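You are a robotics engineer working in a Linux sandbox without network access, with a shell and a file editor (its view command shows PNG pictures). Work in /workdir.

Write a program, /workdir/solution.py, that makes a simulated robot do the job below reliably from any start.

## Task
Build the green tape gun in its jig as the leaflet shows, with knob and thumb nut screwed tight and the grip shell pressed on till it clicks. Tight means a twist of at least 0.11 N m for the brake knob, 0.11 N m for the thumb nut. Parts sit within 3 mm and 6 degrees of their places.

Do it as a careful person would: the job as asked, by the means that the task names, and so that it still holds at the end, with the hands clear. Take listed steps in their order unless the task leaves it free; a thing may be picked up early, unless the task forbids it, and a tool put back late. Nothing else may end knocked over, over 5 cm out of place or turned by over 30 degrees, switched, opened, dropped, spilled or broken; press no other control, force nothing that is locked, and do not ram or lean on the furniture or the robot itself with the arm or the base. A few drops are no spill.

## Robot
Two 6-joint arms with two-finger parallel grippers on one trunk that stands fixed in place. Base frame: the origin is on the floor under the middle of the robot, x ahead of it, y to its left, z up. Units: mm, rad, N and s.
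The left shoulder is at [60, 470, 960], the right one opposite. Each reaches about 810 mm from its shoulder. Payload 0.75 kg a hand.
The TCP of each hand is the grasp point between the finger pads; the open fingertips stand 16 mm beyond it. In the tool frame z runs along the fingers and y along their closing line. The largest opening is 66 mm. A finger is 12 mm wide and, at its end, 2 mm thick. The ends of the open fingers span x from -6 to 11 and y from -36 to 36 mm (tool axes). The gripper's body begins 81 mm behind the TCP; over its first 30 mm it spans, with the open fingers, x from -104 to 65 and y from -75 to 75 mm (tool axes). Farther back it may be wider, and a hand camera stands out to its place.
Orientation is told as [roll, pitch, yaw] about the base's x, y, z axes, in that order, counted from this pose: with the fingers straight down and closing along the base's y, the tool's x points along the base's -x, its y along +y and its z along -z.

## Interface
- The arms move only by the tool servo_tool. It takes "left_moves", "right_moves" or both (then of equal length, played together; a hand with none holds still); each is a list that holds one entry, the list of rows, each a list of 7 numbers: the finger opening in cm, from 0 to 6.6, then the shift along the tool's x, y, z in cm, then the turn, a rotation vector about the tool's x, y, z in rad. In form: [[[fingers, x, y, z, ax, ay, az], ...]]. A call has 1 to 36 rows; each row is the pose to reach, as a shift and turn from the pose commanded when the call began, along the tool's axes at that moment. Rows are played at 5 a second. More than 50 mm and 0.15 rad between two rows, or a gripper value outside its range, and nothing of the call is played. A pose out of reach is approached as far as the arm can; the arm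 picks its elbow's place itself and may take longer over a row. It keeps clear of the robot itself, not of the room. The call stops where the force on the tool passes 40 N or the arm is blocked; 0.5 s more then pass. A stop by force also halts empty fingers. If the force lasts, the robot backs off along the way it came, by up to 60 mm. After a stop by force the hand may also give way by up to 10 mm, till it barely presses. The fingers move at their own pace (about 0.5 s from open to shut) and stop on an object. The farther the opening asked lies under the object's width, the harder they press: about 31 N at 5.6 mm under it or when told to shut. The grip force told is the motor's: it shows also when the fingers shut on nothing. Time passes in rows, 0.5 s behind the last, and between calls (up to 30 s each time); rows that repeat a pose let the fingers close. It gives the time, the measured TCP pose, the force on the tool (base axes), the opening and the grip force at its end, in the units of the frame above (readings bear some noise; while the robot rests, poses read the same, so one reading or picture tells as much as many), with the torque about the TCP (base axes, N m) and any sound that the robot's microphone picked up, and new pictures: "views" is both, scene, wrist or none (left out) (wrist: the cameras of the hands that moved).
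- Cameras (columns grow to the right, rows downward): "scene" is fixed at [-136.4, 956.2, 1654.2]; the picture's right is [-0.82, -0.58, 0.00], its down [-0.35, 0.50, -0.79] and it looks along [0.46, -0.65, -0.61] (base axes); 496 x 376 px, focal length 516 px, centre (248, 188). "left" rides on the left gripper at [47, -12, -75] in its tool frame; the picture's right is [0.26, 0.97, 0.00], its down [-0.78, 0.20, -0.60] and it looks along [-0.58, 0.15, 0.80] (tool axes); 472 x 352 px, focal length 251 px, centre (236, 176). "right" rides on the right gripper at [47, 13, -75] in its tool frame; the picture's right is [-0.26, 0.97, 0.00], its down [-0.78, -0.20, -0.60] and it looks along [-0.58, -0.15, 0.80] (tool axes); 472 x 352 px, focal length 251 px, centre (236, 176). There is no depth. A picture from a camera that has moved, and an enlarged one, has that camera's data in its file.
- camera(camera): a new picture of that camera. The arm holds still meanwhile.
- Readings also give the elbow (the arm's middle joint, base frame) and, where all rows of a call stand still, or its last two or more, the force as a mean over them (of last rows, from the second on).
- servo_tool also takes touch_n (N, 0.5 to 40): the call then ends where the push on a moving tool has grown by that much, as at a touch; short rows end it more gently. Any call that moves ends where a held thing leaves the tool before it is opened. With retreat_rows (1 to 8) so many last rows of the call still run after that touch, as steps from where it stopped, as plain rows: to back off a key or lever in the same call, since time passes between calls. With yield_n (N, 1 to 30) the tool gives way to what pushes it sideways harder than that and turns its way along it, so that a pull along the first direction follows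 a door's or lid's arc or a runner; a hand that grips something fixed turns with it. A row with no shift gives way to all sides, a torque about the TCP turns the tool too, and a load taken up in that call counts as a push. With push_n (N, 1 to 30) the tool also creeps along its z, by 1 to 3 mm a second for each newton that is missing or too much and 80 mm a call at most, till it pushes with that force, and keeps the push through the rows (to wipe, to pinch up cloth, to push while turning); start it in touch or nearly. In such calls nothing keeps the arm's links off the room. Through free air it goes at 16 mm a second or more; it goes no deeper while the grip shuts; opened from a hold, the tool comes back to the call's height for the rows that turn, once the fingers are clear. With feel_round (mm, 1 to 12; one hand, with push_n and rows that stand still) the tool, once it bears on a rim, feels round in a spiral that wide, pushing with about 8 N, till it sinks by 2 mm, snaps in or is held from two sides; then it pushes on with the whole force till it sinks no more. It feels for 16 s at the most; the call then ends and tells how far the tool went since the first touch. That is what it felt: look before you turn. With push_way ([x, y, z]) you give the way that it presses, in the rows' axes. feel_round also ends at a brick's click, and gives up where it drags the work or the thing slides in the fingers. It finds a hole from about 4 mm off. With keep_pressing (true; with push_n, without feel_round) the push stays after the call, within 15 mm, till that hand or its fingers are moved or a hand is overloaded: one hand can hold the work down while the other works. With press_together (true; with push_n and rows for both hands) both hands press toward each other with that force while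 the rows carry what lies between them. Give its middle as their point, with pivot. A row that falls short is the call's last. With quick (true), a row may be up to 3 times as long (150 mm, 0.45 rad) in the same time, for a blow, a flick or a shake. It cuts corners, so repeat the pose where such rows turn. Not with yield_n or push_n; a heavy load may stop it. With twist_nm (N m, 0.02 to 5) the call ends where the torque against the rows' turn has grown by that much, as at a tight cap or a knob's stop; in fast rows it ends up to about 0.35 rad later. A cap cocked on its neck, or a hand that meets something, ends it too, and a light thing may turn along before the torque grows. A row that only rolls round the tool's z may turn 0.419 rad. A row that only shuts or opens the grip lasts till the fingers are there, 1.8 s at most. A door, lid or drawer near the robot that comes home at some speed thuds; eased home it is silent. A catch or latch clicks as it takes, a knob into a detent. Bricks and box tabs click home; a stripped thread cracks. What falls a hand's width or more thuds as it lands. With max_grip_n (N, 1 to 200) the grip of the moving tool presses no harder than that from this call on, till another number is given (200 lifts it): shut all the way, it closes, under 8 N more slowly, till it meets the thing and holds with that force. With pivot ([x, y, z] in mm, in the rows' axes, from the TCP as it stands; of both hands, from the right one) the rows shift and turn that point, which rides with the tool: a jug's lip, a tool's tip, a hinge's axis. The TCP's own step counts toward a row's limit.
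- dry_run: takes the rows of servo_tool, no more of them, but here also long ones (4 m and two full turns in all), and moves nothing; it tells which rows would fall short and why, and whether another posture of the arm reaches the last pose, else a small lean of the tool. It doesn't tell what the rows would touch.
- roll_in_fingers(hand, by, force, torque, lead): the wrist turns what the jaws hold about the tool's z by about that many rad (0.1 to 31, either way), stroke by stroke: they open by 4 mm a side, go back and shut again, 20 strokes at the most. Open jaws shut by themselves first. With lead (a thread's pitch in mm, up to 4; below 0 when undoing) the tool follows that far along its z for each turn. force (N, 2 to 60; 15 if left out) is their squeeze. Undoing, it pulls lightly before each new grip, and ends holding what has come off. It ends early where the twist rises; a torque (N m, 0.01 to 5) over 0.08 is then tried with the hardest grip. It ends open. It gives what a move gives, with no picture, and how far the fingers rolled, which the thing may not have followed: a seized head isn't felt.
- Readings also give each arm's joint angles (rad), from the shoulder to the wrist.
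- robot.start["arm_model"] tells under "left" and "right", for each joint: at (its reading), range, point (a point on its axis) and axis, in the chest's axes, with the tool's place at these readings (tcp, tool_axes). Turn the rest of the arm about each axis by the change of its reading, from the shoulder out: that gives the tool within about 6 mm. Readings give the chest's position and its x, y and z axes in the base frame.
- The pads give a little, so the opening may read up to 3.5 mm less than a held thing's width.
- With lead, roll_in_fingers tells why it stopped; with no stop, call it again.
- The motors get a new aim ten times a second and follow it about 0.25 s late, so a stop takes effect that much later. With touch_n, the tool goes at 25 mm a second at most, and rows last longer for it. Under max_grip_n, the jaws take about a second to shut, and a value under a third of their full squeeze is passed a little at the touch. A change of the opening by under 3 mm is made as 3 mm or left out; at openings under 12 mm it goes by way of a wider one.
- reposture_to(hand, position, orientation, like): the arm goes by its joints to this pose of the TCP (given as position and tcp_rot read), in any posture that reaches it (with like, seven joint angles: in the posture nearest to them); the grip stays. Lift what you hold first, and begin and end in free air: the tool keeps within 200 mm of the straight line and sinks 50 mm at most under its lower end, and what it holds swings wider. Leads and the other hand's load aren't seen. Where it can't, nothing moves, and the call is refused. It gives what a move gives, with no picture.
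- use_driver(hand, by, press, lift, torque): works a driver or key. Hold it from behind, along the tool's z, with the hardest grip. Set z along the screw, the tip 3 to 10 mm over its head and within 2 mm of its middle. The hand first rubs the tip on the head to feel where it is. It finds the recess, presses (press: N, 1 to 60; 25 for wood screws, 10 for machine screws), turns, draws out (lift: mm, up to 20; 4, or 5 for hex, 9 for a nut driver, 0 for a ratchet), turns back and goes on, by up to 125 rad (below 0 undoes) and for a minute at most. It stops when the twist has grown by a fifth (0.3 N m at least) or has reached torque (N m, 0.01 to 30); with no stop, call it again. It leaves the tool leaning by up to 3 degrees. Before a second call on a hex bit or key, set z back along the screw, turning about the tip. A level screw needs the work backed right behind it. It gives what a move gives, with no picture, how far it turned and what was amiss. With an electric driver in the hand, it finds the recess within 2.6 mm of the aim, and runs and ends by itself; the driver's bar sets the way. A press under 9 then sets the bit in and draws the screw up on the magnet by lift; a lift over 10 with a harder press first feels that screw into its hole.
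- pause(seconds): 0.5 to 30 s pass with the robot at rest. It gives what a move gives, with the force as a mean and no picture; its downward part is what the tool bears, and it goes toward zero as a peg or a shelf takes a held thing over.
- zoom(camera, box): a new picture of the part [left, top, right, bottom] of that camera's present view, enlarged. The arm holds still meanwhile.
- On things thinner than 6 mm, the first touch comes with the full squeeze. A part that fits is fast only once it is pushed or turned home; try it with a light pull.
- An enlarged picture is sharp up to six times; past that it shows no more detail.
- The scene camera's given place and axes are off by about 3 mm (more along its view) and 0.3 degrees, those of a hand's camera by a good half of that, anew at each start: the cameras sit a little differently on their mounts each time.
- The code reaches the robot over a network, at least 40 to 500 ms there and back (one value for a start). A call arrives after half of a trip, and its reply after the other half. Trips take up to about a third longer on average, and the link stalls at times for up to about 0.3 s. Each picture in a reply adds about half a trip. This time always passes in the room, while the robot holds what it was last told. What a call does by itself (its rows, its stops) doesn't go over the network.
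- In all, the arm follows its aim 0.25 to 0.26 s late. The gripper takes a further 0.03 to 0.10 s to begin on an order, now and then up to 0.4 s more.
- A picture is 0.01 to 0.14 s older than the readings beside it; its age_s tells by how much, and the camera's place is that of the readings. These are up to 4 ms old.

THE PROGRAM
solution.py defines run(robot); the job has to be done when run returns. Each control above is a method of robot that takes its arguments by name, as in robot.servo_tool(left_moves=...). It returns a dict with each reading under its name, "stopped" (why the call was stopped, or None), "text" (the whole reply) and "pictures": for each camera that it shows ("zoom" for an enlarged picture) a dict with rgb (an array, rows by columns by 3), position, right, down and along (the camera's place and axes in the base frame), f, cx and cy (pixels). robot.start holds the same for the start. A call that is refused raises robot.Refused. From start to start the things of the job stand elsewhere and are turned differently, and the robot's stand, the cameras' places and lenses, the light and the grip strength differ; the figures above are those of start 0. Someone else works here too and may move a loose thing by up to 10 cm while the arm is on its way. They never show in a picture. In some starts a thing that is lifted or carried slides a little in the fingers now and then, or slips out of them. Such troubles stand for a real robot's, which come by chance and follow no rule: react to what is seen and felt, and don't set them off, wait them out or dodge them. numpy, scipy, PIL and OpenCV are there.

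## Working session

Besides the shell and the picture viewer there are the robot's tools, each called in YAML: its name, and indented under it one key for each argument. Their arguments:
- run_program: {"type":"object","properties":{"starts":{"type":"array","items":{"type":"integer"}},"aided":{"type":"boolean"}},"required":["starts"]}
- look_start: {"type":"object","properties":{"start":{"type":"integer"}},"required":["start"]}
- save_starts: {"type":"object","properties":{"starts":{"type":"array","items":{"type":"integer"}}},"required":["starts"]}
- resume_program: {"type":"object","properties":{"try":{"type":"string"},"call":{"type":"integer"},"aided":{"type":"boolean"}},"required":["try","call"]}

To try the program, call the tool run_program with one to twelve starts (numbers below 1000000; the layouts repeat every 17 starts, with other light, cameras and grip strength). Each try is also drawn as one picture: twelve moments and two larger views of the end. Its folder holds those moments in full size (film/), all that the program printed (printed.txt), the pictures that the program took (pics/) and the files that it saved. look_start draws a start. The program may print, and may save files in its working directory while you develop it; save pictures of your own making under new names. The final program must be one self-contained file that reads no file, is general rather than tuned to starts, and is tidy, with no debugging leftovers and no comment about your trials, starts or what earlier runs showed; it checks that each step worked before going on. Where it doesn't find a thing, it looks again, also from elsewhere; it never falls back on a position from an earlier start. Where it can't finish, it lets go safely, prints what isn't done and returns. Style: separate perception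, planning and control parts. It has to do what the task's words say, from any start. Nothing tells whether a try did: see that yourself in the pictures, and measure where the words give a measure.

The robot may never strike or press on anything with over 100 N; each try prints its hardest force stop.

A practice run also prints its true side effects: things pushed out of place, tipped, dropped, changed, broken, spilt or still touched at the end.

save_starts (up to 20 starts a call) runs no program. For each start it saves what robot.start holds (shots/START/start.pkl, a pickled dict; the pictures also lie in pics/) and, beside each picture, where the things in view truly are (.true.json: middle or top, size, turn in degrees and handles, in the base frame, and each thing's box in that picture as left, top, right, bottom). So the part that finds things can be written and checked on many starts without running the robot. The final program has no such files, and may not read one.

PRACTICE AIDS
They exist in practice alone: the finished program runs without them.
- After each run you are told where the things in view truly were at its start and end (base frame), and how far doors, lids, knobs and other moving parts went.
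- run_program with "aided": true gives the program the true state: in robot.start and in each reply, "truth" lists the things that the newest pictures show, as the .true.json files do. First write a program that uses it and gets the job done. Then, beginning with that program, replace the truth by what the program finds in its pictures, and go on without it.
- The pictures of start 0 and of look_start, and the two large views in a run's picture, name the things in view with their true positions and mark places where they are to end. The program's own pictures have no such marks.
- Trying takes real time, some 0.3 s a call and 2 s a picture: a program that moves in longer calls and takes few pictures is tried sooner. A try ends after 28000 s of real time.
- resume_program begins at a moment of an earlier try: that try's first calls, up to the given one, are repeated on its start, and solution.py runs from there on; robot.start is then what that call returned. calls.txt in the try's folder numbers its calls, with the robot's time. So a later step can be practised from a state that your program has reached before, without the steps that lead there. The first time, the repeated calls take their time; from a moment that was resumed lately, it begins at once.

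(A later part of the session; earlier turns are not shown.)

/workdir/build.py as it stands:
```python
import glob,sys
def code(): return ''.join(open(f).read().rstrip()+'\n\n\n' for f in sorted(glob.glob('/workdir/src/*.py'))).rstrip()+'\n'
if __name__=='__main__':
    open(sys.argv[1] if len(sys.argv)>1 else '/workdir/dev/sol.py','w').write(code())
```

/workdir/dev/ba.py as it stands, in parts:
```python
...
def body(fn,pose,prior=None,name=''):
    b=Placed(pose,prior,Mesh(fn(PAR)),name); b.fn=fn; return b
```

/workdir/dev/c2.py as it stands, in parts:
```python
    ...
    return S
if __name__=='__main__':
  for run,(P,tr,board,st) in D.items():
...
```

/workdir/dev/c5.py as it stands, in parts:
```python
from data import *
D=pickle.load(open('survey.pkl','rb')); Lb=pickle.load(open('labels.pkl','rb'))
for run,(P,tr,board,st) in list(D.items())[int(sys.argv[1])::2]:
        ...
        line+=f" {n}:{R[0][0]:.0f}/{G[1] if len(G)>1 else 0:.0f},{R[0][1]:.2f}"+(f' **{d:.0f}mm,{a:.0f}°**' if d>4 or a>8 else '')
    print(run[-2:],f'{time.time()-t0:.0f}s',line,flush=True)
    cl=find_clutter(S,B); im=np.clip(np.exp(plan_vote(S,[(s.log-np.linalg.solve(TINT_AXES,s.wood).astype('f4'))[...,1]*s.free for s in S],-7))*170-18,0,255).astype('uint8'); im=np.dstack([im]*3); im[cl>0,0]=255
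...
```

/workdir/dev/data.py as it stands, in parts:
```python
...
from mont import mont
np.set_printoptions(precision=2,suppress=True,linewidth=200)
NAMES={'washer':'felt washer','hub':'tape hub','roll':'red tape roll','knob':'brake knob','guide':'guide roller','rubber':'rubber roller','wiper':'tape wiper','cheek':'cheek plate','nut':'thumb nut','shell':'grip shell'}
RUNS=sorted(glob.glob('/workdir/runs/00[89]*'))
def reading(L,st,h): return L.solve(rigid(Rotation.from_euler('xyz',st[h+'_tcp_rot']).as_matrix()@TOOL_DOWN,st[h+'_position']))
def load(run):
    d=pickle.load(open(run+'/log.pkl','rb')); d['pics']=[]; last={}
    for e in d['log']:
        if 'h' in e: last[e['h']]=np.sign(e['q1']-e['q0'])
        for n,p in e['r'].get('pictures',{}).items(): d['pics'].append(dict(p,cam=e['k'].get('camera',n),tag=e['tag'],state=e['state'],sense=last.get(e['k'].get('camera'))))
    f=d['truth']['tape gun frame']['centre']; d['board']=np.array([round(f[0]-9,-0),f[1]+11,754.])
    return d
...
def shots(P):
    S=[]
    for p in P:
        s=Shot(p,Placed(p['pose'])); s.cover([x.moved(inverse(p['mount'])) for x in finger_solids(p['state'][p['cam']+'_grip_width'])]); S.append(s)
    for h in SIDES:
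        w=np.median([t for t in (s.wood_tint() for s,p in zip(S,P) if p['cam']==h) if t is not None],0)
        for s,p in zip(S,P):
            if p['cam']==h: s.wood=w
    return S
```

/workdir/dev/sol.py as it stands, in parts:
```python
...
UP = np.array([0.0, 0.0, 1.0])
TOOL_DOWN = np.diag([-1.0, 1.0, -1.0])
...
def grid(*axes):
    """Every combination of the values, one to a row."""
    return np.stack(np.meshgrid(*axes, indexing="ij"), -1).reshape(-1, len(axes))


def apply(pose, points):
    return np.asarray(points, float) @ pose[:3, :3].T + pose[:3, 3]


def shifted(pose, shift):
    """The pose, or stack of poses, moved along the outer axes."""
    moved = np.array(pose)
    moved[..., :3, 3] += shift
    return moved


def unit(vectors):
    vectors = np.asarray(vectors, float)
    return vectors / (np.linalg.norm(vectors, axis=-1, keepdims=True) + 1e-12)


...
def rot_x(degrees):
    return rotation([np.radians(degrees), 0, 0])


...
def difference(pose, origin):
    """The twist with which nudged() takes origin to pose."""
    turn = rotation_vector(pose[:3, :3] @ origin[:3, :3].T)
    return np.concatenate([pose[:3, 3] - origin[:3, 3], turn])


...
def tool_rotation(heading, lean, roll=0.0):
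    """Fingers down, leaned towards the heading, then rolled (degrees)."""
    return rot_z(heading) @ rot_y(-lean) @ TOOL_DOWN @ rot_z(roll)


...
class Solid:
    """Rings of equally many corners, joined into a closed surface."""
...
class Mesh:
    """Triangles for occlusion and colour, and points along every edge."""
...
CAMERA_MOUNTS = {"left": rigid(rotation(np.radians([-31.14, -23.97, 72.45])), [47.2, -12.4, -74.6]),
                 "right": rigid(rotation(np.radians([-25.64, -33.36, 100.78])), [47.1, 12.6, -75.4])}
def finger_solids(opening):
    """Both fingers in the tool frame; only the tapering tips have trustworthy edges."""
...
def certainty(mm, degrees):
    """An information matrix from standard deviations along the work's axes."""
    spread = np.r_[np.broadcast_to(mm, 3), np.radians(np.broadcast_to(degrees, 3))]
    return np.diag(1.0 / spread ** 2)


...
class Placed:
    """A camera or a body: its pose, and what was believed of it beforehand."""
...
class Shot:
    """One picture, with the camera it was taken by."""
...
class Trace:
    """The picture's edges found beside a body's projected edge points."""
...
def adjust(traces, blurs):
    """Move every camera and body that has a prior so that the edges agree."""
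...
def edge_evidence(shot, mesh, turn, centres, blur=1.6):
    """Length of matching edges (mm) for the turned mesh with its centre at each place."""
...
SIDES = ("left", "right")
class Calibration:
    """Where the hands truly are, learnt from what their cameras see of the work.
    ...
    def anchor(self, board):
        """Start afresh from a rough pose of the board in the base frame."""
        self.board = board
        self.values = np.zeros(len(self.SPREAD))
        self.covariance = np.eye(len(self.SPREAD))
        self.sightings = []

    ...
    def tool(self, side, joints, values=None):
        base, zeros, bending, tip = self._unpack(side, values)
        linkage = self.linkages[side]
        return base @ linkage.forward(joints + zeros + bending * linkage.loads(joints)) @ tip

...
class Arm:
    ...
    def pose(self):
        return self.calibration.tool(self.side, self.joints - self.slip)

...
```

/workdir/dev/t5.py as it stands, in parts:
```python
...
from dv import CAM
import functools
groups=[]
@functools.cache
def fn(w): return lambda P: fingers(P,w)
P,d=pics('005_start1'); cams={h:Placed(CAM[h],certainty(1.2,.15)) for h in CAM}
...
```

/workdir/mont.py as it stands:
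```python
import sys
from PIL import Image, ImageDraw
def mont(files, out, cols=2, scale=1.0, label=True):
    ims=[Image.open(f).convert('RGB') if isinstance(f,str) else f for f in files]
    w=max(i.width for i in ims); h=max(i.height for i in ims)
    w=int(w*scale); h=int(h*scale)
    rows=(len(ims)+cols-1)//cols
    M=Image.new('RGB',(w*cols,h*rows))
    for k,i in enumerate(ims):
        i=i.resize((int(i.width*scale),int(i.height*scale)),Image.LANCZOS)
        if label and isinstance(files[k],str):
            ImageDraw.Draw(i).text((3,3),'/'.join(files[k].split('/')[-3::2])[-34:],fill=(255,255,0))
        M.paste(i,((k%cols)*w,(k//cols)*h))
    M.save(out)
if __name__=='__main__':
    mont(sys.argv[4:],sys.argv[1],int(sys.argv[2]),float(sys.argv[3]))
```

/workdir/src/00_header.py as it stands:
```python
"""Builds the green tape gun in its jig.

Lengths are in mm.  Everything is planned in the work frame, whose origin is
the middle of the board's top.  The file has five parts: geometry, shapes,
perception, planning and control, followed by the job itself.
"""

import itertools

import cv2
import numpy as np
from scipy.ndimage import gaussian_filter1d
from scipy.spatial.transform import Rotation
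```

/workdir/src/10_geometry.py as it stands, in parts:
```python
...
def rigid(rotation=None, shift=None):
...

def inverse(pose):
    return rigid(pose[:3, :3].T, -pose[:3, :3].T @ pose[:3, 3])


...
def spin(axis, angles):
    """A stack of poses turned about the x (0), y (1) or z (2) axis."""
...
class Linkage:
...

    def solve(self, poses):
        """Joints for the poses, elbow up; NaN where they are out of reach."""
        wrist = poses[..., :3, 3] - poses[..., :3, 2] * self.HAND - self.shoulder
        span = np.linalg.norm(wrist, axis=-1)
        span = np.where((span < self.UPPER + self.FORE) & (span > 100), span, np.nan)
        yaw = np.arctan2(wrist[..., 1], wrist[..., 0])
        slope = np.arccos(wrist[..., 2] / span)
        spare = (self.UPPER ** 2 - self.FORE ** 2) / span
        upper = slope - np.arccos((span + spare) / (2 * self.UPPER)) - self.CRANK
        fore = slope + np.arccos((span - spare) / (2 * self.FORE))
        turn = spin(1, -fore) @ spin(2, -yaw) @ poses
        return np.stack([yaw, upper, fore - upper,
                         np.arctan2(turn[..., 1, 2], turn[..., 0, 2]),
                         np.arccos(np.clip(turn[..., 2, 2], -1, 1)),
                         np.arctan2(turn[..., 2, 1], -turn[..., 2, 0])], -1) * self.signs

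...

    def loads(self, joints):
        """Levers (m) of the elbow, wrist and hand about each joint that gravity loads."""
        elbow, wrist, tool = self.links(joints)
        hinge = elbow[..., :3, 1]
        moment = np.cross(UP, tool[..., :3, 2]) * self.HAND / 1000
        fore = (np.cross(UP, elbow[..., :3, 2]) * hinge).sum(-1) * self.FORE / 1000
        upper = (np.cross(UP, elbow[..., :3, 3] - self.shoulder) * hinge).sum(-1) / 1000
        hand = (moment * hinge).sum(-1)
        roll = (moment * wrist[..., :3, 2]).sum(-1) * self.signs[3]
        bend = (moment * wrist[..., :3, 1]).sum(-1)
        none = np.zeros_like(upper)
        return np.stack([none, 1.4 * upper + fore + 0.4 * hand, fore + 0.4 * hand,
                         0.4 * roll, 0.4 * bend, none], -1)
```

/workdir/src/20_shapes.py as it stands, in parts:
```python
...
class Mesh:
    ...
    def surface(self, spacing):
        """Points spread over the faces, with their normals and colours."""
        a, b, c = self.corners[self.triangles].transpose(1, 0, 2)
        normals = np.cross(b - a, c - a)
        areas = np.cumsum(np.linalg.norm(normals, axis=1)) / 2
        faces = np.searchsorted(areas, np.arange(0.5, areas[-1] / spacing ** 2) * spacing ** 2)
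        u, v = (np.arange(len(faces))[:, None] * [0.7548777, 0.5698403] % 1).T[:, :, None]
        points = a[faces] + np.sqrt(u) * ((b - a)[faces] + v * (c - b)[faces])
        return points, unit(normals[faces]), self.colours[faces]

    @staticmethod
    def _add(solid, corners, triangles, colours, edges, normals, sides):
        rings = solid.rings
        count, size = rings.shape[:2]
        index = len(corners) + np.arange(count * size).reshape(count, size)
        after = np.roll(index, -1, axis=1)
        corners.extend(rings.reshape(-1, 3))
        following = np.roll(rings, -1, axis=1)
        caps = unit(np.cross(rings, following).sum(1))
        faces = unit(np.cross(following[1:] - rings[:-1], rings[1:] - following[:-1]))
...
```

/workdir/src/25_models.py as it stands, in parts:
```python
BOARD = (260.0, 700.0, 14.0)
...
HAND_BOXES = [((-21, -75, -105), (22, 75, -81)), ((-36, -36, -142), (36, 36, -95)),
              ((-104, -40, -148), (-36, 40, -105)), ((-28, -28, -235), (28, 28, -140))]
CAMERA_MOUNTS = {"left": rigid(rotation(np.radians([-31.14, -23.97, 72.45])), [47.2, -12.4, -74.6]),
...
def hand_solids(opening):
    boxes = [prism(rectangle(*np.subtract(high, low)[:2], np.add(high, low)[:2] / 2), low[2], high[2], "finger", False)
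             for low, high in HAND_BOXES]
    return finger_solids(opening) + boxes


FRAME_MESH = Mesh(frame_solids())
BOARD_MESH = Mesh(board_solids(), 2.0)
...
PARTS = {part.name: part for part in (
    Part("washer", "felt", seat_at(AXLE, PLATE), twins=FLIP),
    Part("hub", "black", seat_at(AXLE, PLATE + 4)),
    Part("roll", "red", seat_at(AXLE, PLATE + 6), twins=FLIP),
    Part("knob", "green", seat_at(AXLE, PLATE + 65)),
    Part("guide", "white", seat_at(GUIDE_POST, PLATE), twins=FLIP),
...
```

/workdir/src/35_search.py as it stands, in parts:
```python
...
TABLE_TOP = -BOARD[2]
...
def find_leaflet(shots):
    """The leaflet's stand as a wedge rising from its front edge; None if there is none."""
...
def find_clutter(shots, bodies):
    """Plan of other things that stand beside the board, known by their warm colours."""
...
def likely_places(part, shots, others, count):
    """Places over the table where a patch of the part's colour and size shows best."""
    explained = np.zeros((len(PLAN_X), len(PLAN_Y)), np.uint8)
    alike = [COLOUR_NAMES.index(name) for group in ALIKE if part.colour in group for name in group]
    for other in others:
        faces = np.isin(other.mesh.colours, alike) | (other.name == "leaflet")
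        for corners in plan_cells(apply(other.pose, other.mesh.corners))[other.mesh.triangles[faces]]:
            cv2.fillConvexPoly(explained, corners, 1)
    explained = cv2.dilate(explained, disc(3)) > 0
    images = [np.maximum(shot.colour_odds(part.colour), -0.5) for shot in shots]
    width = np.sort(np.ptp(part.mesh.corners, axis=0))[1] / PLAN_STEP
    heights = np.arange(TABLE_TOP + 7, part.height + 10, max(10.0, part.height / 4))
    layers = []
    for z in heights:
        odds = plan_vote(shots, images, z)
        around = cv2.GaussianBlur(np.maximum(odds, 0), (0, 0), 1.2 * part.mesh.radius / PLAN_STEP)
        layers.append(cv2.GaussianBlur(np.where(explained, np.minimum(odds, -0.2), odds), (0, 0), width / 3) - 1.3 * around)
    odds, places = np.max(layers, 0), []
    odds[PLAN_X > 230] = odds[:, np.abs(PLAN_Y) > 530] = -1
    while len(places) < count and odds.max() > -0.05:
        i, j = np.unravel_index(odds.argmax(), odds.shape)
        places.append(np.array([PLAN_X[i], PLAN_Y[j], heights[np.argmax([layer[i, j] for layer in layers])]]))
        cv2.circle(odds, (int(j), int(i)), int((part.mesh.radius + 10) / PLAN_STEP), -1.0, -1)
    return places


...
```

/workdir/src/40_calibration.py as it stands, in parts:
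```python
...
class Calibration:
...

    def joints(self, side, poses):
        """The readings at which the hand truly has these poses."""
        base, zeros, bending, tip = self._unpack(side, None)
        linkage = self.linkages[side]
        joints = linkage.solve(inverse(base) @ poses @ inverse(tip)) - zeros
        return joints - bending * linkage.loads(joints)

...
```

View /workdir/tmp/m.png

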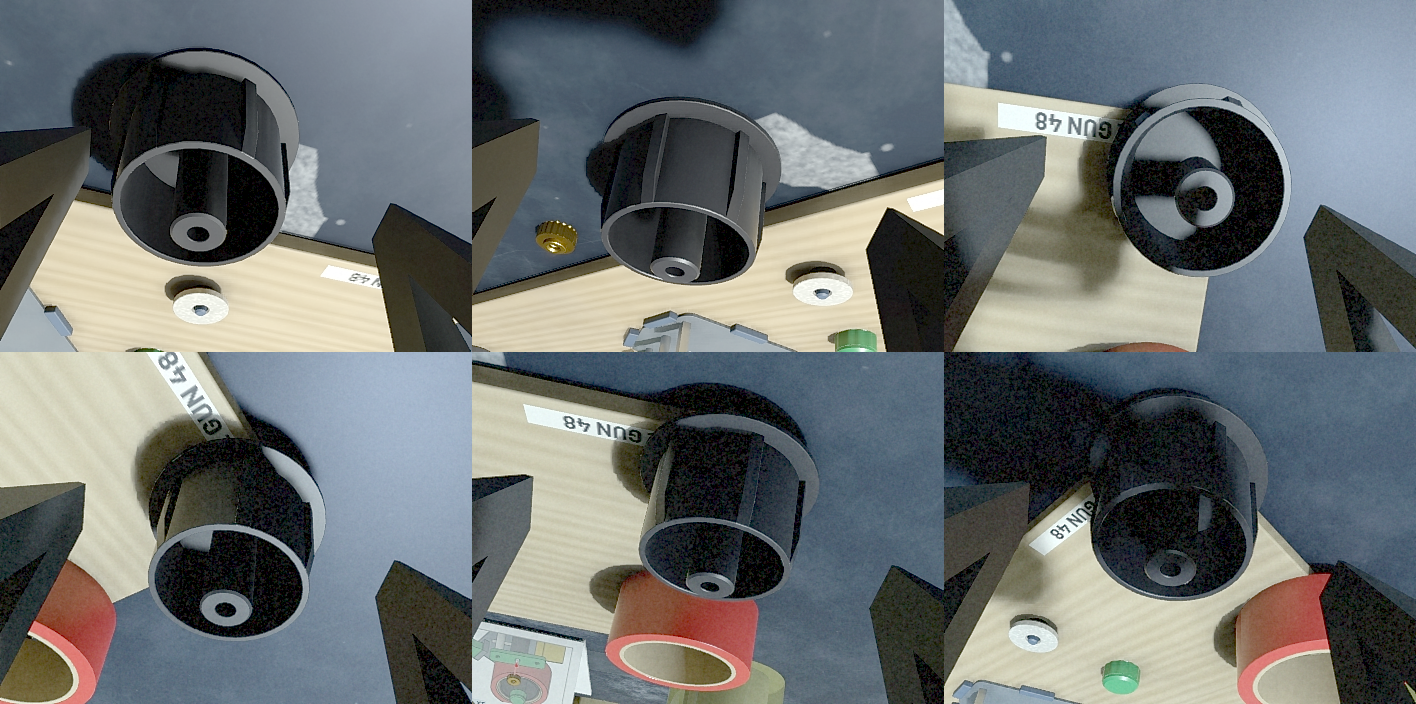

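```bash
cd /workdir && python3 - <<'E'
import re
p='src/10_geometry.py'; s=open(p).read()
old=s[s.index('    def solve(self, poses):'):s.index('    def loads(self, joints):')]
new='''    def solve(self, poses, near=None):
        """Joints for the poses, elbow up and the wrist bent the nearer way; NaN where out of reach."""
        wrist = poses[..., :3, 3] - poses[..., :3, 2] * self.HAND - self.shoulder
        span = np.linalg.norm(wrist, axis=-1)
        span = np.where((span < self.UPPER + self.FORE) & (span > 100), span, np.nan)
        yaw = np.arctan2(wrist[..., 1], wrist[..., 0])
        slope = np.arccos(wrist[..., 2] / span)
        spare = (self.UPPER ** 2 - self.FORE ** 2) / span
        upper = slope - np.arccos((span + spare) / (2 * self.UPPER)) - self.CRANK
        fore = slope + np.arccos((span - spare) / (2 * self.FORE))
        turn = spin(1, -fore) @ spin(2, -yaw) @ poses
        twist = np.arctan2(turn[..., 1, 2], turn[..., 0, 2]) * self.signs[3]
        way = np.where(np.cos(twist - (0 if near is None else near[..., 3])) < 0, -1, 1)
        return np.stack([yaw, upper, fore - upper,
                         np.arctan2(way * turn[..., 1, 2], way * turn[..., 0, 2]),
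                         way * np.arccos(np.clip(turn[..., 2, 2], -1, 1)),
                         np.arctan2(way * turn[..., 2, 1], -way * turn[..., 2, 0])], -1) * self.signs

    def room(self, joints):
        """Radians left to a limit or a straight elbow."""
        low = np.maximum(self.low, [-np.inf, -np.inf, self.CRANK + 0.16, -np.inf, -np.inf, -np.inf])
        return np.nan_to_num(np.minimum(joints - low, self.high - joints).min(-1), nan=-1.0)

'''
s=s.replace(old,new)
s=s.replace('''def inverse(pose):
    return rigid(pose[:3, :3].T, -pose[:3, :3].T @ pose[:3, 3])
''','''inverse = np.linalg.inv
''') if 0 else s
open(p,'w').write(s)
p='src/40_calibration.py'; s=open(p).read()
s=s.replace('def joints(self, side, poses):','def joints(self, side, poses, near=None):').replace('linkage.solve(inverse(base) @ poses @ inverse(tip)) - zeros','linkage.solve(inverse(base) @ poses @ inverse(tip), near) - zeros')
open(p,'w').write(s)
p='src/00_header.py'; s=open(p).read()
s=s.replace('import itertools\n','import functools\nimport itertools\nfrom collections import namedtuple\n').replace('from scipy.spatial.transform','from scipy.spatial import cKDTree\nfrom scipy.spatial.transform')
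open(p,'w').write(s)
p='src/20_shapes.py'; s=open(p).read()
s=s.replace('''    @staticmethod
    def _add(''','''    @functools.cached_property
    def cloud(self):
        """Points all over the body, close enough together to test for clearance."""
        return np.r_[self.corners, self.points, self.surface(np.clip(self.radius / 25, 1.5, 6))[0]]

    @staticmethod
    def _add(''')
open(p,'w').write(s)
p='src/25_models.py'; s=open(p).read()
s=s.replace('''((-104, -40, -148), (-36, 40, -105)), ((-28, -28, -235), (28, 28, -140))]''','''((-104, -40, -148), (-36, 40, -105)), ((-28, -28, -235), (28, 28, -140)),
              ((22, -32, -100), (65, 32, -77))]''')
open(p,'w').write(s)
E
python3 mont.py tmp/m.png 2 1.4 runs/010_start2/film/*.png >/dev/null; ls runs/010_start2/film runs/010_start2/pics; head -5 runs/010_start2/calls.txt | cut -c1-200
```

```text
runs/010_start2/film:
00_0s.png
01_14s.png
02_25s.png
03_36s.png
04_47s.png
05_59s.png
06_69s.png
07_80s.png
08_92s.png
09_103s.png
10_117s.png
11_128s.png

runs/010_start2/pics:
000_left.json
000_left.png
000_right.json
000_right.png
000_scene.json
000_scene.png
064_left.json
064_left.png
1 1.6 s reposture_to
2 3.7 s reposture_to
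3 8.7 s servo_tool
4 10.1 s servo_tool
5 12.1 s servo_tool
```

```bash
cd /workdir && sed -i 's/((22, -32, -100), (65, 32, -77))\]/((22, -34, -100), (65, 34, -68))]/' src/25_models.py && cat > src/50_planning.py <<'E'
# ======================================================================
# Planning: grasps, clearance, routes from hand to hand, ways and strokes
# ======================================================================

FINGERTIP = np.array([3.6, 0.0, 16.0])
WIDEST = 66.0
Grasp = namedtuple("Grasp", "pose width cost")
Option = namedtuple("Option", "cost side grasp pose opening")


def pinches(places, width, depths, pitches, turn=np.eye(3), sides=(0,), cost=0.0):
    """Grasps that close along the turned y axis, pitched about it, with the tips so deep past each place."""
    return [Grasp(rigid(turn, place) @ rigid(tool_rotation(side, pitch)) @ rigid(None, UP * depth - FINGERTIP), width,
                  cost + 0.3 * number + 0.12 * (max(depths) - depth))
            for number, place in enumerate(places) for depth in depths for pitch in pitches for side in sides]


def heights(*values):
    return [UP * value for value in values]


ABOVE, AROUND, BOTH = range(-60, 61, 10), range(-165, 181, 15), (0, 180)
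GRASPS = {
    "washer": pinches(heights(2), 34, [4], ABOVE),
    "hub": pinches(heights(55), 22, [7], ABOVE),
    "roll": pinches([(0, 44.5, 40)], 13, [7], ABOVE, sides=BOTH),
    "knob": pinches(heights(8), 29.5, [5, 2], AROUND),
    "guide": pinches(heights(41, 30), 14, [7, 3.5], AROUND),
    "rubber": pinches(heights(40, 30), 30, [7], AROUND),
    "wiper": pinches(heights(40, 30), 13.8, [6], AROUND, sides=BOTH)
    + pinches(heights(25.75), 51.5, [4, 1.5], AROUND, rot_x(90), BOTH, 1.0),
    "cheek": pinches([(x, 0, 3.5) for x in (0, 12, 24, 36)], 28, [5], ABOVE, sides=BOTH),
    "nut": pinches(heights(7.4), 24, [4.5, 2, 0], AROUND),
    "shell": pinches([(x, 0, 8) for x in (0, 16, -16, 32, -32)], 33, [4, 1], AROUND, sides=BOTH),
}
# Height of each part's underside where it meets its post, and how far above its seat it is let go.
ENTRY = dict(washer=78, hub=78, roll=78, knob=78, guide=61.5, rubber=74.4, wiper=61.5, cheek=74.4, nut=74.4, shell=33)
RELEASE = dict(washer=7, roll=18)
HOVER = 5.0


def equivalents(part, pose, step=15):
    """The poses in which the part would look and work the same."""
    turns = spin(2, np.radians(np.arange(0, 360, step) if part.round else [0]))
    return (pose @ np.array(part.twins)[:, None] @ turns).reshape(-1, 4, 4)


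def hover_height(part):
    """How far above its seat a part is lined up."""
    return ENTRY[part.name] + HOVER - part.seat[2, 3]


def approach(poses):
    """The direction from which a hand comes down on a grasp."""
    return unit(UP - poses[..., :3, 2])


@functools.lru_cache(maxsize=None)
def hand_mesh(opening):
    return Mesh(hand_solids(opening))


@functools.lru_cache(maxsize=None)
def hand_cloud(opening):
    """Points on a hand, with the room that each needs: little at the tips, more behind."""
    mesh = hand_mesh(opening)
    points = np.r_[mesh.corners, mesh.points, mesh.surface(2.5)[0]]
    margins = np.clip(1.4 + 0.06 * (FINGERTIP[2] - points[:, 2]), 1.4, 9.0)
    size = 2 ** np.round(np.log2(2 * margins))[:, None]
    kept = np.unique(np.c_[points // size, size], axis=0, return_index=True)[1]
    return points[kept], margins[kept]


class Obstacles:
    """Things to keep clear of, with or without the table and the board."""

    def __init__(self, clouds, floor=True):
        self.tree, self.floor = cKDTree(np.concatenate(clouds)), floor

    def clearance(self, poses, cloud):
        """For each pose, the least share of its margin that a point keeps clear (3 at most)."""
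        points, margins = cloud
        places = poses[:, None, :3, 3] + points @ poses[:, :3, :3].transpose(0, 2, 1)
        shares = np.full(len(poses), 3.0)
        if self.floor:
            over = np.maximum((np.abs(places[..., :2]) - np.array(BOARD[:2]) / 2).max(-1), places[..., 2])
            shares = np.minimum(shares, (np.minimum(over, places[..., 2] - TABLE_TOP) / margins).min(1))
        free = shares > 0.5
        for near, bound in ((margins < 4, 12.0), (margins >= 4, 27.0)):
            if near.any() and free.any():
                distances = self.tree.query(places[free][:, near], distance_upper_bound=bound)[0]
                shares[free] = np.minimum(shares[free], (distances / margins[near]).min(1))
                free = shares > 0.5
        return shares


def crowding(shares):
    """The cost of having only so much clearance."""
    return np.where(shares > 0.8, 2.0 / np.maximum(shares, 0.8) ** 2, np.inf)


class Planner:
    """Chooses which hand takes a part, how, and by what way it gets to its seat."""

    TURNS = Rotation.random(1500, 0).as_matrix()

    def __init__(self, calibration):
        self.calibration = calibration

    def strain(self, side, poses):
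        """The cost of an arm's posture at each pose; infinite where out of reach."""
        joints = self.calibration.joints(side, poses)
        room = self.calibration.linkages[side].room(joints)
        cost = 0.12 / (np.maximum(room, 0) + 0.06) + 0.06 / (joints[..., 4] ** 2 + 0.015) + 0.15 * joints[..., 3] ** 2
        return np.where(room > 0.02, cost + 0.03 * joints[..., 5] ** 2, np.inf)

    def best_options(self, side, grasps, poses, costs, obstacles, spares, ways):
        """For each grasp (row of poses), the cheapest pose that is clear along its way out."""
        options = []
        for grasp, row, cost, way in zip(grasps, poses, costs, ways):
            some = np.argsort(cost)[:min(10, np.isfinite(cost).sum())]
            best = Option(np.inf, side, grasp, None, None)
            for number, spare in enumerate(spares if len(some) else ()):
                opening = int(min(grasp.width + spare, WIDEST))
                shares = obstacles.clearance(row[some], hand_cloud(opening))
                for i in np.argsort(cost[some] + crowding(shares))[:2]:
                    extra = grasp.cost + cost[some[i]] + 0.8 * number
                    if extra + crowding(shares[i]) < best.cost:
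                        out = np.array([shifted(row[some[i]], way[some[i]] * mm) for mm in (8, 18, 32)])
                        total = extra + crowding(min(shares[i], obstacles.clearance(out, hand_cloud(opening)).min()))
                        best = min(best, Option(total, side, grasp, row[some[i]], opening), key=lambda o: o.cost)
            options.append(best)
        return options

    def picks(self, side, part, body, obstacles):
        """The best way to take the lying part with each of its grasps."""
        grasps = GRASPS[part.name]
        poses = equivalents(part, body.pose) @ np.array([grasp.pose for grasp in grasps])[:, None]
        lean = np.degrees(np.arccos(np.clip(-poses[..., 2, 2], -1, 1)))
        costs = self.strain(side, poses) + 0.3 * self.strain(side, shifted(poses, UP * 45)) + (lean / 60) ** 2
        costs[(lean > 70) | (np.abs(poses[..., 2, 1]) > 0.62)] = np.inf
        return self.best_options(side, grasps, poses, costs, obstacles, (18, 10), approach(poses))

    def seatings(self, side, part, grasps, obstacles):
        """The best way to put the part on its seat with each of the grasps."""
        seats = equivalents(part, part.seat, 10)
        poses = seats @ np.array([grasp.pose for grasp in grasps])[:, None]
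        low = shifted(poses, UP * RELEASE.get(part.name, 0))
        lean = np.degrees(np.arccos(np.clip(-poses[..., 2, 2], -1, 1)))
        costs = self.strain(side, low) + self.strain(side, shifted(poses, UP * (hover_height(part) + 6))) + (lean / 70) ** 2
        costs[(lean > 70) | (np.abs(poses[..., 2, 1]) > 0.5)] = np.inf
        return self.best_options(side, grasps, low, costs, obstacles, (9,), approach(low))

    def handovers(self, part, giver, grasp, takings):
        """Meetings of the hands, best first: (cost, giver's pose, taker's option)."""
        taker = SIDES[1 - SIDES.index(giver)]
        holder = Obstacles([apply(grasp.pose, hand_mesh(int(grasp.width + 4)).cloud)], floor=False)
        itself = Obstacles([part.mesh.cloud], floor=False)
        pairs = []
        for option in sorted((o for o in takings if np.isfinite(o.cost)), key=lambda o: o.cost)[:24]:
            opening = int(min(option.grasp.width + 14, WIDEST))
            poses = equivalents(part, np.eye(4), 30) @ option.grasp.pose
            shares = np.min([holder.clearance(poses @ rigid(None, -UP * back), hand_cloud(opening)) for back in (0, 12)], 0)
            if itself.clearance(poses[:1], hand_cloud(opening))[0] > 0.8:
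                pairs += [(option.cost + 2 * crowding(share) + 0.6 * (1 + pose[:3, 2] @ grasp.pose[:3, 2]) ** 2, option, pose, opening)
                          for share, pose in zip(shares, poses) if share > 1.0]
        meetings = []
        for cost, option, pose, opening in sorted(pairs, key=lambda pair: pair[0])[:8]:
            strain, place = self.meeting_place(giver, taker, inverse(grasp.pose) @ pose)
            if np.isfinite(strain):
                meetings.append((cost + strain, place, option._replace(pose=pose, opening=opening)))
        return sorted(meetings, key=lambda meeting: meeting[0])

    def meeting_place(self, giver, taker, relative):
        """The giver's pose over the board's near half at which both arms are most at ease."""
        middle = apply(self.calibration.base, [470, 0, 0])
        poses = np.tile(np.eye(4), (3, len(self.TURNS), 1, 1))
        poses[..., :3, :3] = self.TURNS
        poses[..., :3, 3] = np.array([[middle[0], middle[1] + y, 190] for y in (-70, 0, 70)])[:, None]
        poses = poses.reshape(-1, 4, 4)
        costs = 0.0
        for side, own in ((giver, poses), (taker, poses @ relative)):
            outward = own[:, 1, 2] * (1 if side == "left" else -1)
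            costs = costs + 0.5 * (self.strain(side, own) + self.strain(side, own @ rigid(None, -UP * 50)))
            costs = costs + np.where((own[:, 2, 2] > 0.1) | (outward > -0.2), np.inf, 0.5 * own[:, 2, 2])
        return costs.min(), poses[costs.argmin()]

    def route(self, part, body, around, seat_around):
        """The pick from which the part gets to its seat most easily; None if no hand can take it."""
        grasps = GRASPS[part.name]
        seatings = {side: self.seatings(side, part, grasps, seat_around) for side in SIDES}
        picks = [(pick, seating) for side in SIDES
                 for pick, seating in zip(self.picks(side, part, body, around), seatings[side]) if np.isfinite(pick.cost)]
        routes = [(pick.cost + seating.cost, pick) for pick, seating in picks]
        best = min([cost for cost, _ in routes], default=np.inf)
        for pick, _ in sorted(picks, key=lambda pair: pair[0].cost)[:6]:
            other = seatings[SIDES[1 - SIDES.index(pick.side)]]
            if pick.cost + min(option.cost for option in other) + 4 < best:
                routes += [(pick.cost + meeting[0] + 3, pick) for meeting in self.handovers(part, pick.side, pick.grasp, other)[:1]]
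            routes.append((pick.cost + 100, pick))
        return min(routes, key=lambda route: route[0], default=(None, None))

    def way(self, side, first, last, cloud, obstacles):
        """Joints to pass through: the ends raised from the shoulder as little as keeps the hand clear."""
        ways = []
        for rise in (0.0, 0.06, 0.12, 0.2, 0.3, 0.42):
            ends = np.array([first, last])
            tops = self.calibration.tool(side, ends)[:, 2, 3]
            ends[:, 1] -= np.maximum(rise - (tops - tops.min()) / 650, 0)
            stops = [first, *ends, last]
            between = np.concatenate([np.linspace(a, b, 2 + int(np.abs(b - a).max() / 0.05)) for a, b in zip(stops, stops[1:])])
            poses = self.calibration.tool(side, between)
            shares = obstacles.clearance(poses, cloud)
            apart = np.minimum(*(np.linalg.norm(poses[:, :3, 3] - poses[end, :3, 3], axis=1) for end in (0, -1)))
            needed = np.minimum(0.8 * min(shares[0], shares[-1], 1.5) + apart / 40, 2.5)
            ways.append(((shares - needed).min(), stops))
            if ways[-1][0] >= 0:
                break
        return max(ways, key=lambda way: way[0])[1]
E
python3 - <<'E'
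p='/workdir/src/35_search.py'; s=open(p).read()
s=s.replace('''    heights = np.arange(TABLE_TOP + 7''','''    levels = np.arange(TABLE_TOP + 7''').replace('for z in heights:','for z in levels:').replace('heights[np.argmax','levels[np.argmax')
open(p,'w').write(s)
E
python3 build.py && cd dev && cat > p1.py <<'E'
from data import *
Lb=pickle.load(open('labels.pkl','rb'))
import os
if not os.path.exists('worlds.pkl'):
    D=pickle.load(open('survey.pkl','rb')); W={}
    for run,(P,tr,board,st) in D.items():
        S=shots([p for p in P if p['tag']!='j2']); B=[Placed(np.eye(4),None,BOARD_MESH,'board'),Placed(np.eye(4),None,FRAME_MESH),find_leaflet(S)]
        cl=find_clutter(S,B+[Placed(Lb[run][n],None,PARTS[n].mesh) for n in PARTS])
        W[run]=(B[2].pose,B[2].mesh.corners,cl,board,{k:v for k,v in st.items() if k!='pictures'})
    pickle.dump(W,open('worlds.pkl','wb'))
W=pickle.load(open('worlds.pkl','rb'))
def desc(o):
    R=o.pose; return f"{o.side[0]}{o.cost:.1f} l{np.degrees(np.arccos(-R[2,2])):.0f}{'+' if R[2,0]<0 else '-'}"
for run,(lp,lc,cl,board,st) in list(W.items())[int(sys.argv[1])::2]:
    C=Calibration(st); C.anchor(rigid(None,board)); Pl=Planner(C); t0=time.time()
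    leaf=apply(lp,Mesh([Solid(lc[:6].reshape(2,3,3),'paper',False)]).cloud)
    bodies={n:Lb[run][n] for n in PARTS}; line=''
    for n,part in PARTS.items():
        cl_=[BOARD_MESH.cloud[BOARD_MESH.cloud[:,2]>1],FRAME_MESH.cloud,leaf]+[apply(bodies[m],PARTS[m].mesh.cloud) for m in PARTS if m!=n]
        so=Obstacles(cl_); o=Obstacles(cl_+[apply(bodies[n],part.mesh.cloud)])
        c,p=Pl.route(part,Placed(bodies[n]),o,so)
        if p is None: line+=f'\n   {n}: NONE'
        else:
            s=Pl.seatings(p.side,part,[p.grasp],so)[0]
            if c>p.cost+s.cost-1e-6: line+=f' | {n}: {desc(p)} > {desc(s)}'
            else:
                other=SIDES[1-SIDES.index(p.side)]; m=Pl.handovers(part,p.side,p.grasp,Pl.seatings(other,part,GRASPS[n],so))
                line+=f' | {n}: {desc(p)} H{c:.1f} '+(desc(Pl.seatings(other,part,[m[0][2].grasp],so)[0]) if m else 'NO MEETING')
        bodies[n]=part.seat
    print(int(run.split('start')[1])%17,board[:2],f'{time.time()-t0:.0f}s',line,flush=True)
E
export OMP_NUM_THREADS=1; timeout 100 python3 p1.py 13; (timeout 400 python3 p1.py 0 > ../tmp/o0 & timeout 400 python3 p1.py 1 > ../tmp/o1; wait); cat ../tmp/o0 ../tmp/o1
```

```text
16 [555. -50.] 20s  | washer: l1.4 l40+ > l2.1 l40+ | hub: l1.3 l40+ > l1.6 l40+ | roll: l2.0 l29+ > l1.7 l40+ | knob: l3.4 l46+ > l2.2 l45+ | guide: r1.0 l29+ > r1.2 l30+ | rubber: r1.8 l46+ > r2.5 l45+ | wiper: r2.0 l9+ H12.0 l2.9 l45- | cheek: r0.7 l2- H6.6 l1.8 l30+ | nut: r1.1 l15+ > r1.7 l15+ | shell: r1.5 l41- > r2.1 l30-
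0 [505. 100.] 18s  | washer: l0.6 l8+ > l0.9 l10+ | hub: l0.6 l10+ > l0.8 l10+ | roll: l0.5 l0+ > l0.8 l0- | knob: l1.1 l15+ > l1.2 l15+
   guide: NONE | rubber: l1.1 l30+ > l1.8 l30+
   wiper: NONE | cheek: r0.8 l10+ H6.4 l1.5 l10- | nut: r2.1 l44+ > r2.5 l45+ | shell: r4.2 l56+ > r3.6 l45+
2 [505.   0.] 29s  | washer: l0.9 l21+ > l1.1 l20+ | hub: l0.8 l13+ > l1.0 l20+ | roll: l0.6 l10+ > l1.1 l10+ | knob: l1.6 l15+ > l1.5 l15+ | guide: r0.7 l15+ > r1.3 l15+ | rubber: r1.0 l29+ > r1.6 l30+ | wiper: r4.3 l7- H11.2 l2.6 l60+ | cheek: r3.2 l12- H8.4 l1.1 l20+ | nut: l1.1 l16+ > l1.2 l15+ | shell: r2.3 l16- > r2.3 l15-
4 [555. -50.] 23s  | washer: l1.3 l39+ > l2.1 l40+ | hub: l1.2 l38+ > l1.6 l40+ | roll: l1.0 l22+ > l1.9 l30+ | knob: r2.6 l33+ H102.6 NO MEETING | guide: r1.0 l29+ > r1.2 l30+ | rubber: r1.0 l30+ > r1.9 l30+ | wiper: r2.5 l29+ H10.1 l2.9 l45- | cheek: r0.8 l8- H6.5 l1.8 l30+ | nut: r1.1 l13+ > r1.7 l15+ | shell: r1.6 l30+ H101.6 NO MEETING
6 [555. -50.] 22s  | washer: l1.3 l37+ > l2.1 l40+ | hub: l1.3 l40+ > l1.6 l40+ | roll: l0.9 l18+ > l1.9 l30+ | knob: l2.0 l34+ > l2.5 l30+ | guide: r1.0 l30+ > r1.2 l30+ | rubber: r1.0 l30+ > r1.9 l30+ | wiper: r2.1 l6+ H9.6 l2.9 l45- | cheek: r0.8 l8- H6.5 l1.8 l30+ | nut: r1.1 l12+ > r1.7 l15+ | shell: r3.4 l16- > r3.4 l15-
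9 [555. -50.] 24s  | washer: l1.3 l39+ > l2.1 l40+ | hub: l1.3 l40+ > l1.6 l40+ | roll: l1.1 l31+ > l1.9 l30+ | knob: l1.9 l28+ > l2.5 l30+ | guide: r1.0 l30+ > r1.2 l30+ | rubber: r1.0 l30+ > r1.9 l30+ | wiper: r2.1 l13- H12.2 l2.9 l45- | cheek: r0.8 l8- H6.5 l1.8 l30+ | nut: r1.5 l27+ > r1.6 l30+ | shell: r2.0 l29- > r2.1 l30-
12 [555. -50.] 30s  | washer: l1.3 l37+ > l2.1 l40+ | hub: l1.2 l40+ > l1.6 l40+ | roll: l0.9 l19+ > l1.9 l30+ | knob: l1.8 l31+ > l2.5 l30+ | guide: r1.0 l30+ > r1.2 l30+ | rubber: r1.1 l30+ > r1.9 l30+ | wiper: r1.9 l4+ H9.4 l2.9 l45- | cheek: r0.8 l2+ H6.6 l1.8 l30+ | nut: l1.4 l18+ H7.1 r1.7 l15+ | shell: r2.8 l16+ > r3.6 l15+
15 [555. -50.] 21s  | washer: l1.3 l38+ > l2.1 l40+ | hub: l1.3 l40+ > l1.6 l40+ | roll: l0.9 l21+ > l1.9 l30+ | knob: l1.5 l30+ > l2.5 l30+ | guide: r2.4 l44+ H8.4 l2.2 l45+ | rubber: r1.0 l29+ > r1.9 l30+ | wiper: r0.5 l3+ H6.0 l1.2 l30+ | cheek: r0.7 l1+ H6.6 l1.8 l30+ | nut: r1.1 l13+ > r1.7 l15+ | shell: r1.9 l31+ > r2.4 l30+
1 [555. -50.] 28s  | washer: l1.4 l41+ > l2.1 l40+ | hub: l1.3 l39+ > l1.6 l40+ | roll: l1.2 l18+ > l1.9 l30+ | knob: l2.0 l30+ > l2.5 l30+ | guide: r1.0 l30+ > r1.2 l30+ | rubber: r1.0 l30+ > r1.9 l30+ | wiper: r1.9 l4+ H9.5 l2.9 l45- | cheek: r0.8 l8- H6.5 l1.8 l30+ | nut: r1.2 l16+ H6.8 l1.6 l30+
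   shell: NONE
3 [505.   0.] 22s  | washer: l0.8 l19+ > l1.1 l20+ | hub: l0.7 l6+ > l1.0 l20+ | roll: l0.6 l10- > l1.1 l10+ | knob: l1.7 l21+ > l1.5 l15+ | guide: r0.7 l15+ > r1.4 l15+ | rubber: r1.0 l29+ > r1.6 l30+ | wiper: r2.7 l28- H9.7 l2.6 l60+
   cheek: NONE | nut: l1.0 l13+ > l1.2 l15+ | shell: r2.6 l16+ > r2.5 l15+
5 [505.  50.] 25s  | washer: l0.6 l8+ > l1.0 l10+ | hub: l0.5 l5- > l1.2 l20- | roll: l0.7 l2- > l0.9 l10+ | knob: l1.3 l19+ > l0.9 l15+ | guide: r1.0 l30+ > r1.3 l30+ | rubber: r1.8 l46- > r3.6 l45- | wiper: r0.9 l17- H5.7 l0.8 l15+ | cheek: r0.8 l10- H6.3 l1.5 l20+ | nut: l0.6 l2- > l1.0 l0-
   shell: NONE
7 [555. -50.] 24s  | washer: l1.4 l40+ > l2.1 l40+ | hub: l1.1 l32+ > l1.6 l40+ | roll: l1.1 l31+ > l1.9 l30+ | knob: l4.0 l35- > l2.6 l30- | guide: r1.0 l30+ > r1.2 l30+ | rubber: r1.0 l30+ > r1.9 l30+ | wiper: r1.7 l10- H8.6 l2.9 l45- | cheek: r0.8 l8- H6.5 l1.8 l30+ | nut: r1.1 l15+ > r1.7 l15+
   shell: NONE
10 [555.  50.] 24s  | washer: l0.7 l16+ > l1.3 l20+ | hub: l0.7 l19+ > l1.1 l20+ | roll: l0.8 l21+ > l1.1 l20+ | knob: l1.2 l17+ > l1.7 l15+ | guide: r1.8 l46+ > r1.9 l45+ | rubber: r0.8 l15+ H5.9 l1.0 l15+
   wiper: NONE | cheek: r1.0 l10- H6.5 l1.5 l20+ | nut: r1.8 l43+ > r2.4 l45+ | shell: r2.0 l34- H102.0 NO MEETING
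14 [555.  50.] 23s  | washer: l0.7 l16+ > l1.3 l20+ | hub: l0.7 l10+ > l1.1 l20+ | roll: l0.8 l20+ > l1.1 l20+ | knob: l1.6 l31+ > l1.5 l30+ | guide: r1.5 l45+ > r1.9 l45+ | rubber: l2.8 l60+ > l2.5 l60+ | wiper: r0.7 l17+ H5.8 l0.9 l15+ | cheek: r1.0 l9- H6.5 l1.5 l20+ | nut: r2.2 l45+ > r2.5 l45+
   shell: NONE
16 [555. -50.] 16s  | washer: l1.4 l40+ > l2.1 l40+ | hub: l1.3 l40+ > l1.6 l40+ | roll: l2.0 l29+ > l1.7 l40+ | knob: l3.4 l46+ > l2.2 l45+ | guide: r1.0 l29+ > r1.2 l30+ | rubber: r1.8 l46+ > r2.5 l45+ | wiper: r2.0 l9+ H12.0 l2.9 l45- | cheek: r0.7 l2- H6.6 l1.8 l30+ | nut: r1.1 l15+ > r1.7 l15+ | shell: r1.5 l41- > r2.1 l30-
```

```bash
cd /workdir/dev && cat > p2.py <<'E'
from data import *
Lb=pickle.load(open('labels.pkl','rb')); W=pickle.load(open('worlds.pkl','rb'))
def world(lay,n):
    run=[r for r in W if int(r.split('start')[1])%17==lay][0]; lp,lc,cl,board,st=W[run]
    C=Calibration(st); C.anchor(rigid(None,board)); Pl=Planner(C)
    leaf=apply(lp,Mesh([Solid(lc[:6].reshape(2,3,3),'paper',False)]).cloud); names=list(PARTS)
    bodies={m:PARTS[m].seat if names.index(m)<names.index(n) else Lb[run][m] for m in PARTS}
    cl_=[BOARD_MESH.cloud[BOARD_MESH.cloud[:,2]>1],FRAME_MESH.cloud,leaf]+[apply(bodies[m],PARTS[m].mesh.cloud) for m in PARTS if m!=n]
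    return Pl,bodies[n],Obstacles(cl_+[apply(bodies[n],PARTS[n].mesh.cloud)]),Obstacles(cl_),board
if __name__=='__main__':
  for lay,n in((0,'guide'),(0,'wiper'),(10,'wiper'),(1,'shell'),(5,'shell'),(7,'shell'),(14,'shell'),(4,'shell'),(10,'shell'),(4,'knob')):
    Pl,pose,o,so,board=world(lay,n); part=PARTS[n]; G=GRASPS[n]
    P=(equivalents(part,pose)@np.array([g.pose for g in G])[:,None]).reshape(-1,4,4); ok=np.isfinite(Pl.strain('right',P))&(P[:,2,2]<-.3)
    c=apply(pose,part.mesh.centre); print(lay,n,'centre',c,'dist',np.linalg.norm((c+board)[:2]-[60,-470]).round(),'radial',np.degrees(np.arctan2(c[1]+board[1]+470,c[0]+board[0]-60)).round(),'x',pose[:3,0],'z',pose[:3,2],'IK ok',ok.sum(), 'lift ok',np.isfinite(Pl.strain('right',shifted(P[ok],UP*45))).sum())
    w=np.repeat([g.width for g in G],len(P)//len(G))[ok]
    if ok.any(): print('    best clearance',np.sort([o.clearance(p[None],hand_cloud(int(min(66,x+10))))[0] for p,x in zip(P[ok],w)])[::-1][:5], 'seat',[round(min(s.cost for s in Pl.seatings(h,part,G,so)),1) for h in SIDES])
E
OMP_NUM_THREADS=1 python3 p2.py
```

```text
0 guide centre [ 157.2  -223.1    -7.55] dist 695.0 radial 30.0 x [ 0.   -0.03 -1.  ] z [-1.    0.07 -0.  ] IK ok 194 lift ok 192
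    best clearance [-0.01 -0.85 -1.38 -1.39 -1.43] seat [np.float64(0.8), np.float64(2.0)]
0 wiper centre [  69.37 -275.      5.89] dist 593.0 radial 30.0 x [0.23 0.97 0.  ] z [ 0.97 -0.23 -0.  ] IK ok 40 lift ok 40
    best clearance [0.47 0.47 0.47 0.47 0.45] seat [np.float64(0.7), inf]
10 wiper centre [ 124.54 -301.11    6.82] dist 657.0 radial 19.0 x [-0.02 -0.98 -0.21] z [-1.    0.03 -0.04] IK ok 0 lift ok 0
1 shell centre [ 137.22 -309.67    4.46] dist 642.0 radial 10.0 x [-0.18  0.98  0.07] z [0.37 0.   0.93] IK ok 0 lift ok 0
5 shell centre [ 144.66 -291.51   -0.58] dist 632.0 radial 21.0 x [ 0.12 -0.99 -0.08] z [ 0.37 -0.03  0.93] IK ok 0 lift ok 0
7 shell centre [  79.74 -367.96    3.41] dist 577.0 radial 5.0 x [ 1.   -0.02  0.01] z [0.02 1.   0.01] IK ok 0 lift ok 0
14 shell centre [ 145.73 -337.32    0.46] dist 666.0 radial 16.0 x [ 0.21  0.98 -0.  ] z [ 0.48 -0.1   0.87] IK ok 0 lift ok 0
4 shell centre [ 116.64 -285.96    7.09] dist 626.0 radial 12.0 x [ 0.84 -0.55 -0.  ] z [-0. -0.  1.] IK ok 74 lift ok 74
    best clearance [3. 3. 3. 3. 3.] seat [inf, np.float64(2.1)]
10 shell centre [ -53.55 -363.08    3.35] dist 469.0 radial 20.0 x [ 1.   -0.02 -0.01] z [-0.01 -0.56  0.83] IK ok 142 lift ok 140
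    best clearance [3.   3.   3.   2.98 2.85] seat [inf, inf]
4 knob centre [ 121.7  -100.87    7.07] dist 694.0 radial 27.0 x [ 1.   -0.03  0.06] z [-0.06  0.    1.  ] IK ok 48 lift ok 48
    best clearance [1.76 1.64 1.44 1.27 1.19] seat [np.float64(1.8), np.float64(2.2)]
```

```bash
cd /workdir/dev && cat > e3.py <<'E'
from data import *
def fit_mount(mount,views):
    pairs=[(Shot(p,mount),Placed(np.eye(4),None,Mesh(finger_solids(o)))) for p,o in views]
    shifts=grid(*[np.arange(-5,5.1,1.0)]*3)
    scores=sum(edge_evidence(s,b.mesh,np.eye(3),b.mesh.centre-shifts) for s,b in pairs)
    mount.pose=shifted(mount.pose,shifts[scores.argmax()])
    for reach in(5,3):
        T=[Trace(s,b,[],reach) for s,b in pairs]; adjust(T,np.geomspace(reach/2,.8,5))
    return np.concatenate([t.support for t in T]).mean()
for run in RUNS:
    d=load(run); line=run[-2:]
    for h in SIDES:
        P=[p for p in d['pics'] if p['cam']==h]; p=P[0]; st=p['state']
        tool=rigid(Rotation.from_euler('xyz',st[h+'_tcp_rot']).as_matrix()@TOOL_DOWN,st[h+'_position'])
        given=inverse(tool)@rigid(np.c_[p['right'],p['down'],p['along']],p['position'])
        m=Placed(CAMERA_MOUNTS[h],certainty(2,.3)); su=fit_mount(m,[(p,p['state'][h+'_grip_width']) for p in P])
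        line+=f" | given {difference(given,CAMERA_MOUNTS[h])*[1,1,1,57,57,57]} fit {difference(m.pose,CAMERA_MOUNTS[h])*[1,1,1,57,57,57]} {su:.2f} f{p['f']:.0f}"
    print(line)
E
sed -i 's/precision=2/precision=1/' data.py; OMP_NUM_THREADS=1 python3 e3.py
```

```text
17 | given [-1.5  0.1 -0.1 -0.  -0.1 -0. ] fit [ 0.4 -0.1 -1.9  0.1  0.1 -0.1] 0.84 f251 | given [-0.4 -0.4 -0.1 -0.  -0.1  0. ] fit [-0.8  1.   0.4  0.  -0.  -0. ] 0.83 f251
18 | given [ 0.2 -0.8  0.3  0.1 -0.1  0. ] fit [-0.1 -0.5 -0.7  0.2 -0.   0.1] 0.83 f251 | given [-0.3  0.6 -0.2 -0.  -0.1  0.1] fit [ 0.6 -0.1  1.2 -0.1 -0.1 -0. ] 0.82 f251
19 | given [-0.3  0.6 -0.3  0.1 -0.1  0. ] fit [-0.5 -1.6 -0.3  0.2  0.1  0.1] 0.82 f251 | given [-0.9  0.1 -0.2  0.1 -0.1  0.1] fit [-1.2 -2.3 -0.3 -0.2  0.  -0. ] 0.84 f251
20 | given [ 0.1  0.1 -0.3 -0.2 -0.1  0. ] fit [-1.4 -1.4 -2.2  0.   0.1 -0.1] 0.82 f251 | given [-1.   0.6  0.5 -0.2 -0.1  0. ] fit [ 2.8  0.1 -2.1 -0.1 -0.1 -0. ] 0.83 f251
21 | given [ 0.7  0.   0.5  0.1 -0.1 -0.1] fit [-1.8  0.7  1.9  0.2  0.2 -0.1] 0.82 f251 | given [-0.3  0.3 -0.3 -0.  -0.1  0. ] fit [-0.7 -0.3  1.5 -0.1  0.1 -0.1] 0.82 f251
22 | given [ 1.1 -0.1  0.2 -0.  -0.1  0.1] fit [ 0.4 -0.6 -1.8  0.1  0.2  0. ] 0.83 f251 | given [-0.6  0.8 -0.2 -0.1 -0.2  0. ] fit [ 0.5 -3.  -0.  -0.2 -0.   0.1] 0.81 f251
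23 | given [ 0.5 -1.1  0.4 -0.1  0.  -0. ] fit [-0.9  0.1 -1.1  0.1  0.3  0. ] 0.82 f251 | given [ 0.1  0.3  0.1 -0.   0.  -0. ] fit [ 2.5  1.5  1.3 -0.3  0.2 -0. ] 0.82 f251
24 | given [-1.9  0.   0.2 -0.1 -0.  -0.1] fit [ 1.3 -0.7 -2.   0.1  0.1 -0.1] 0.80 f251 | given [-0.5 -0.5  0.  -0.   0.  -0. ] fit [-0.2 -0.5 -0.2 -0.   0.1 -0. ] 0.83 f251
26 | given [ 0.5  0.2  0.8  0.1 -0.   0.1] fit [ 0.1 -0.8  0.5  0.1  0.1  0. ] 0.84 f251 | given [-0.7  0.1 -0.3  0.1 -0.1  0.1] fit [ 2.   0.8 -3.3 -0.2  0.1 -0.1] 0.82 f251
27 | given [-0.6  0.3  0.2  0.1  0.1 -0.1] fit [-2.6  0.8  1.5  0.1 -0.2 -0.1] 0.83 f251 | given [-1.   0.1  0.1  0.1  0.2 -0. ] fit [ 0.3 -0.8 -0.4 -0.1  0.1  0. ] 0.83 f251
29 | given [ 0.7 -0.5  0.2 -0.1 -0.  -0.1] fit [-0.3 -0.6 -1.1  0.1  0.1 -0. ] 0.84 f251 | given [-0.8  0.5  0.3 -0.1 -0.  -0. ] fit [ 2.2  0.1 -0.7 -0.1 -0.  -0. ] 0.83 f251
31 | given [-0.9 -1.  -0.2 -0.2  0.1 -0. ] fit [-0.6  0.  -0.3  0.1  0.1  0.1] 0.84 f251 | given [ 0.2 -0.3  0.1 -0.2  0.1  0. ] fit [ 1.1 -0.4 -1.8 -0.3  0.  -0.1] 0.83 f251
32 | given [ 0.8 -0.7  0.2 -0.  -0.1  0.1] fit [0.4 0.4 0.5 0.4 0.1 0. ] 0.83 f251 | given [-0.5  0.2  0.1 -0.  -0.1  0.1] fit [-1.2 -1.5 -0.5 -0.2  0.   0. ] 0.83 f251
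33 | given [-1.3  0.1 -0.4 -0.1  0.   0.1] fit [ 2.  -0.3 -5.4  0.3 -0.1  0.1] 0.83 f251 | given [ 0.1 -0.6 -0.1 -0.1 -0.1  0.1] fit [-0.4 -0.4  0.5 -0.   0.1 -0.2] 0.83 f251
```

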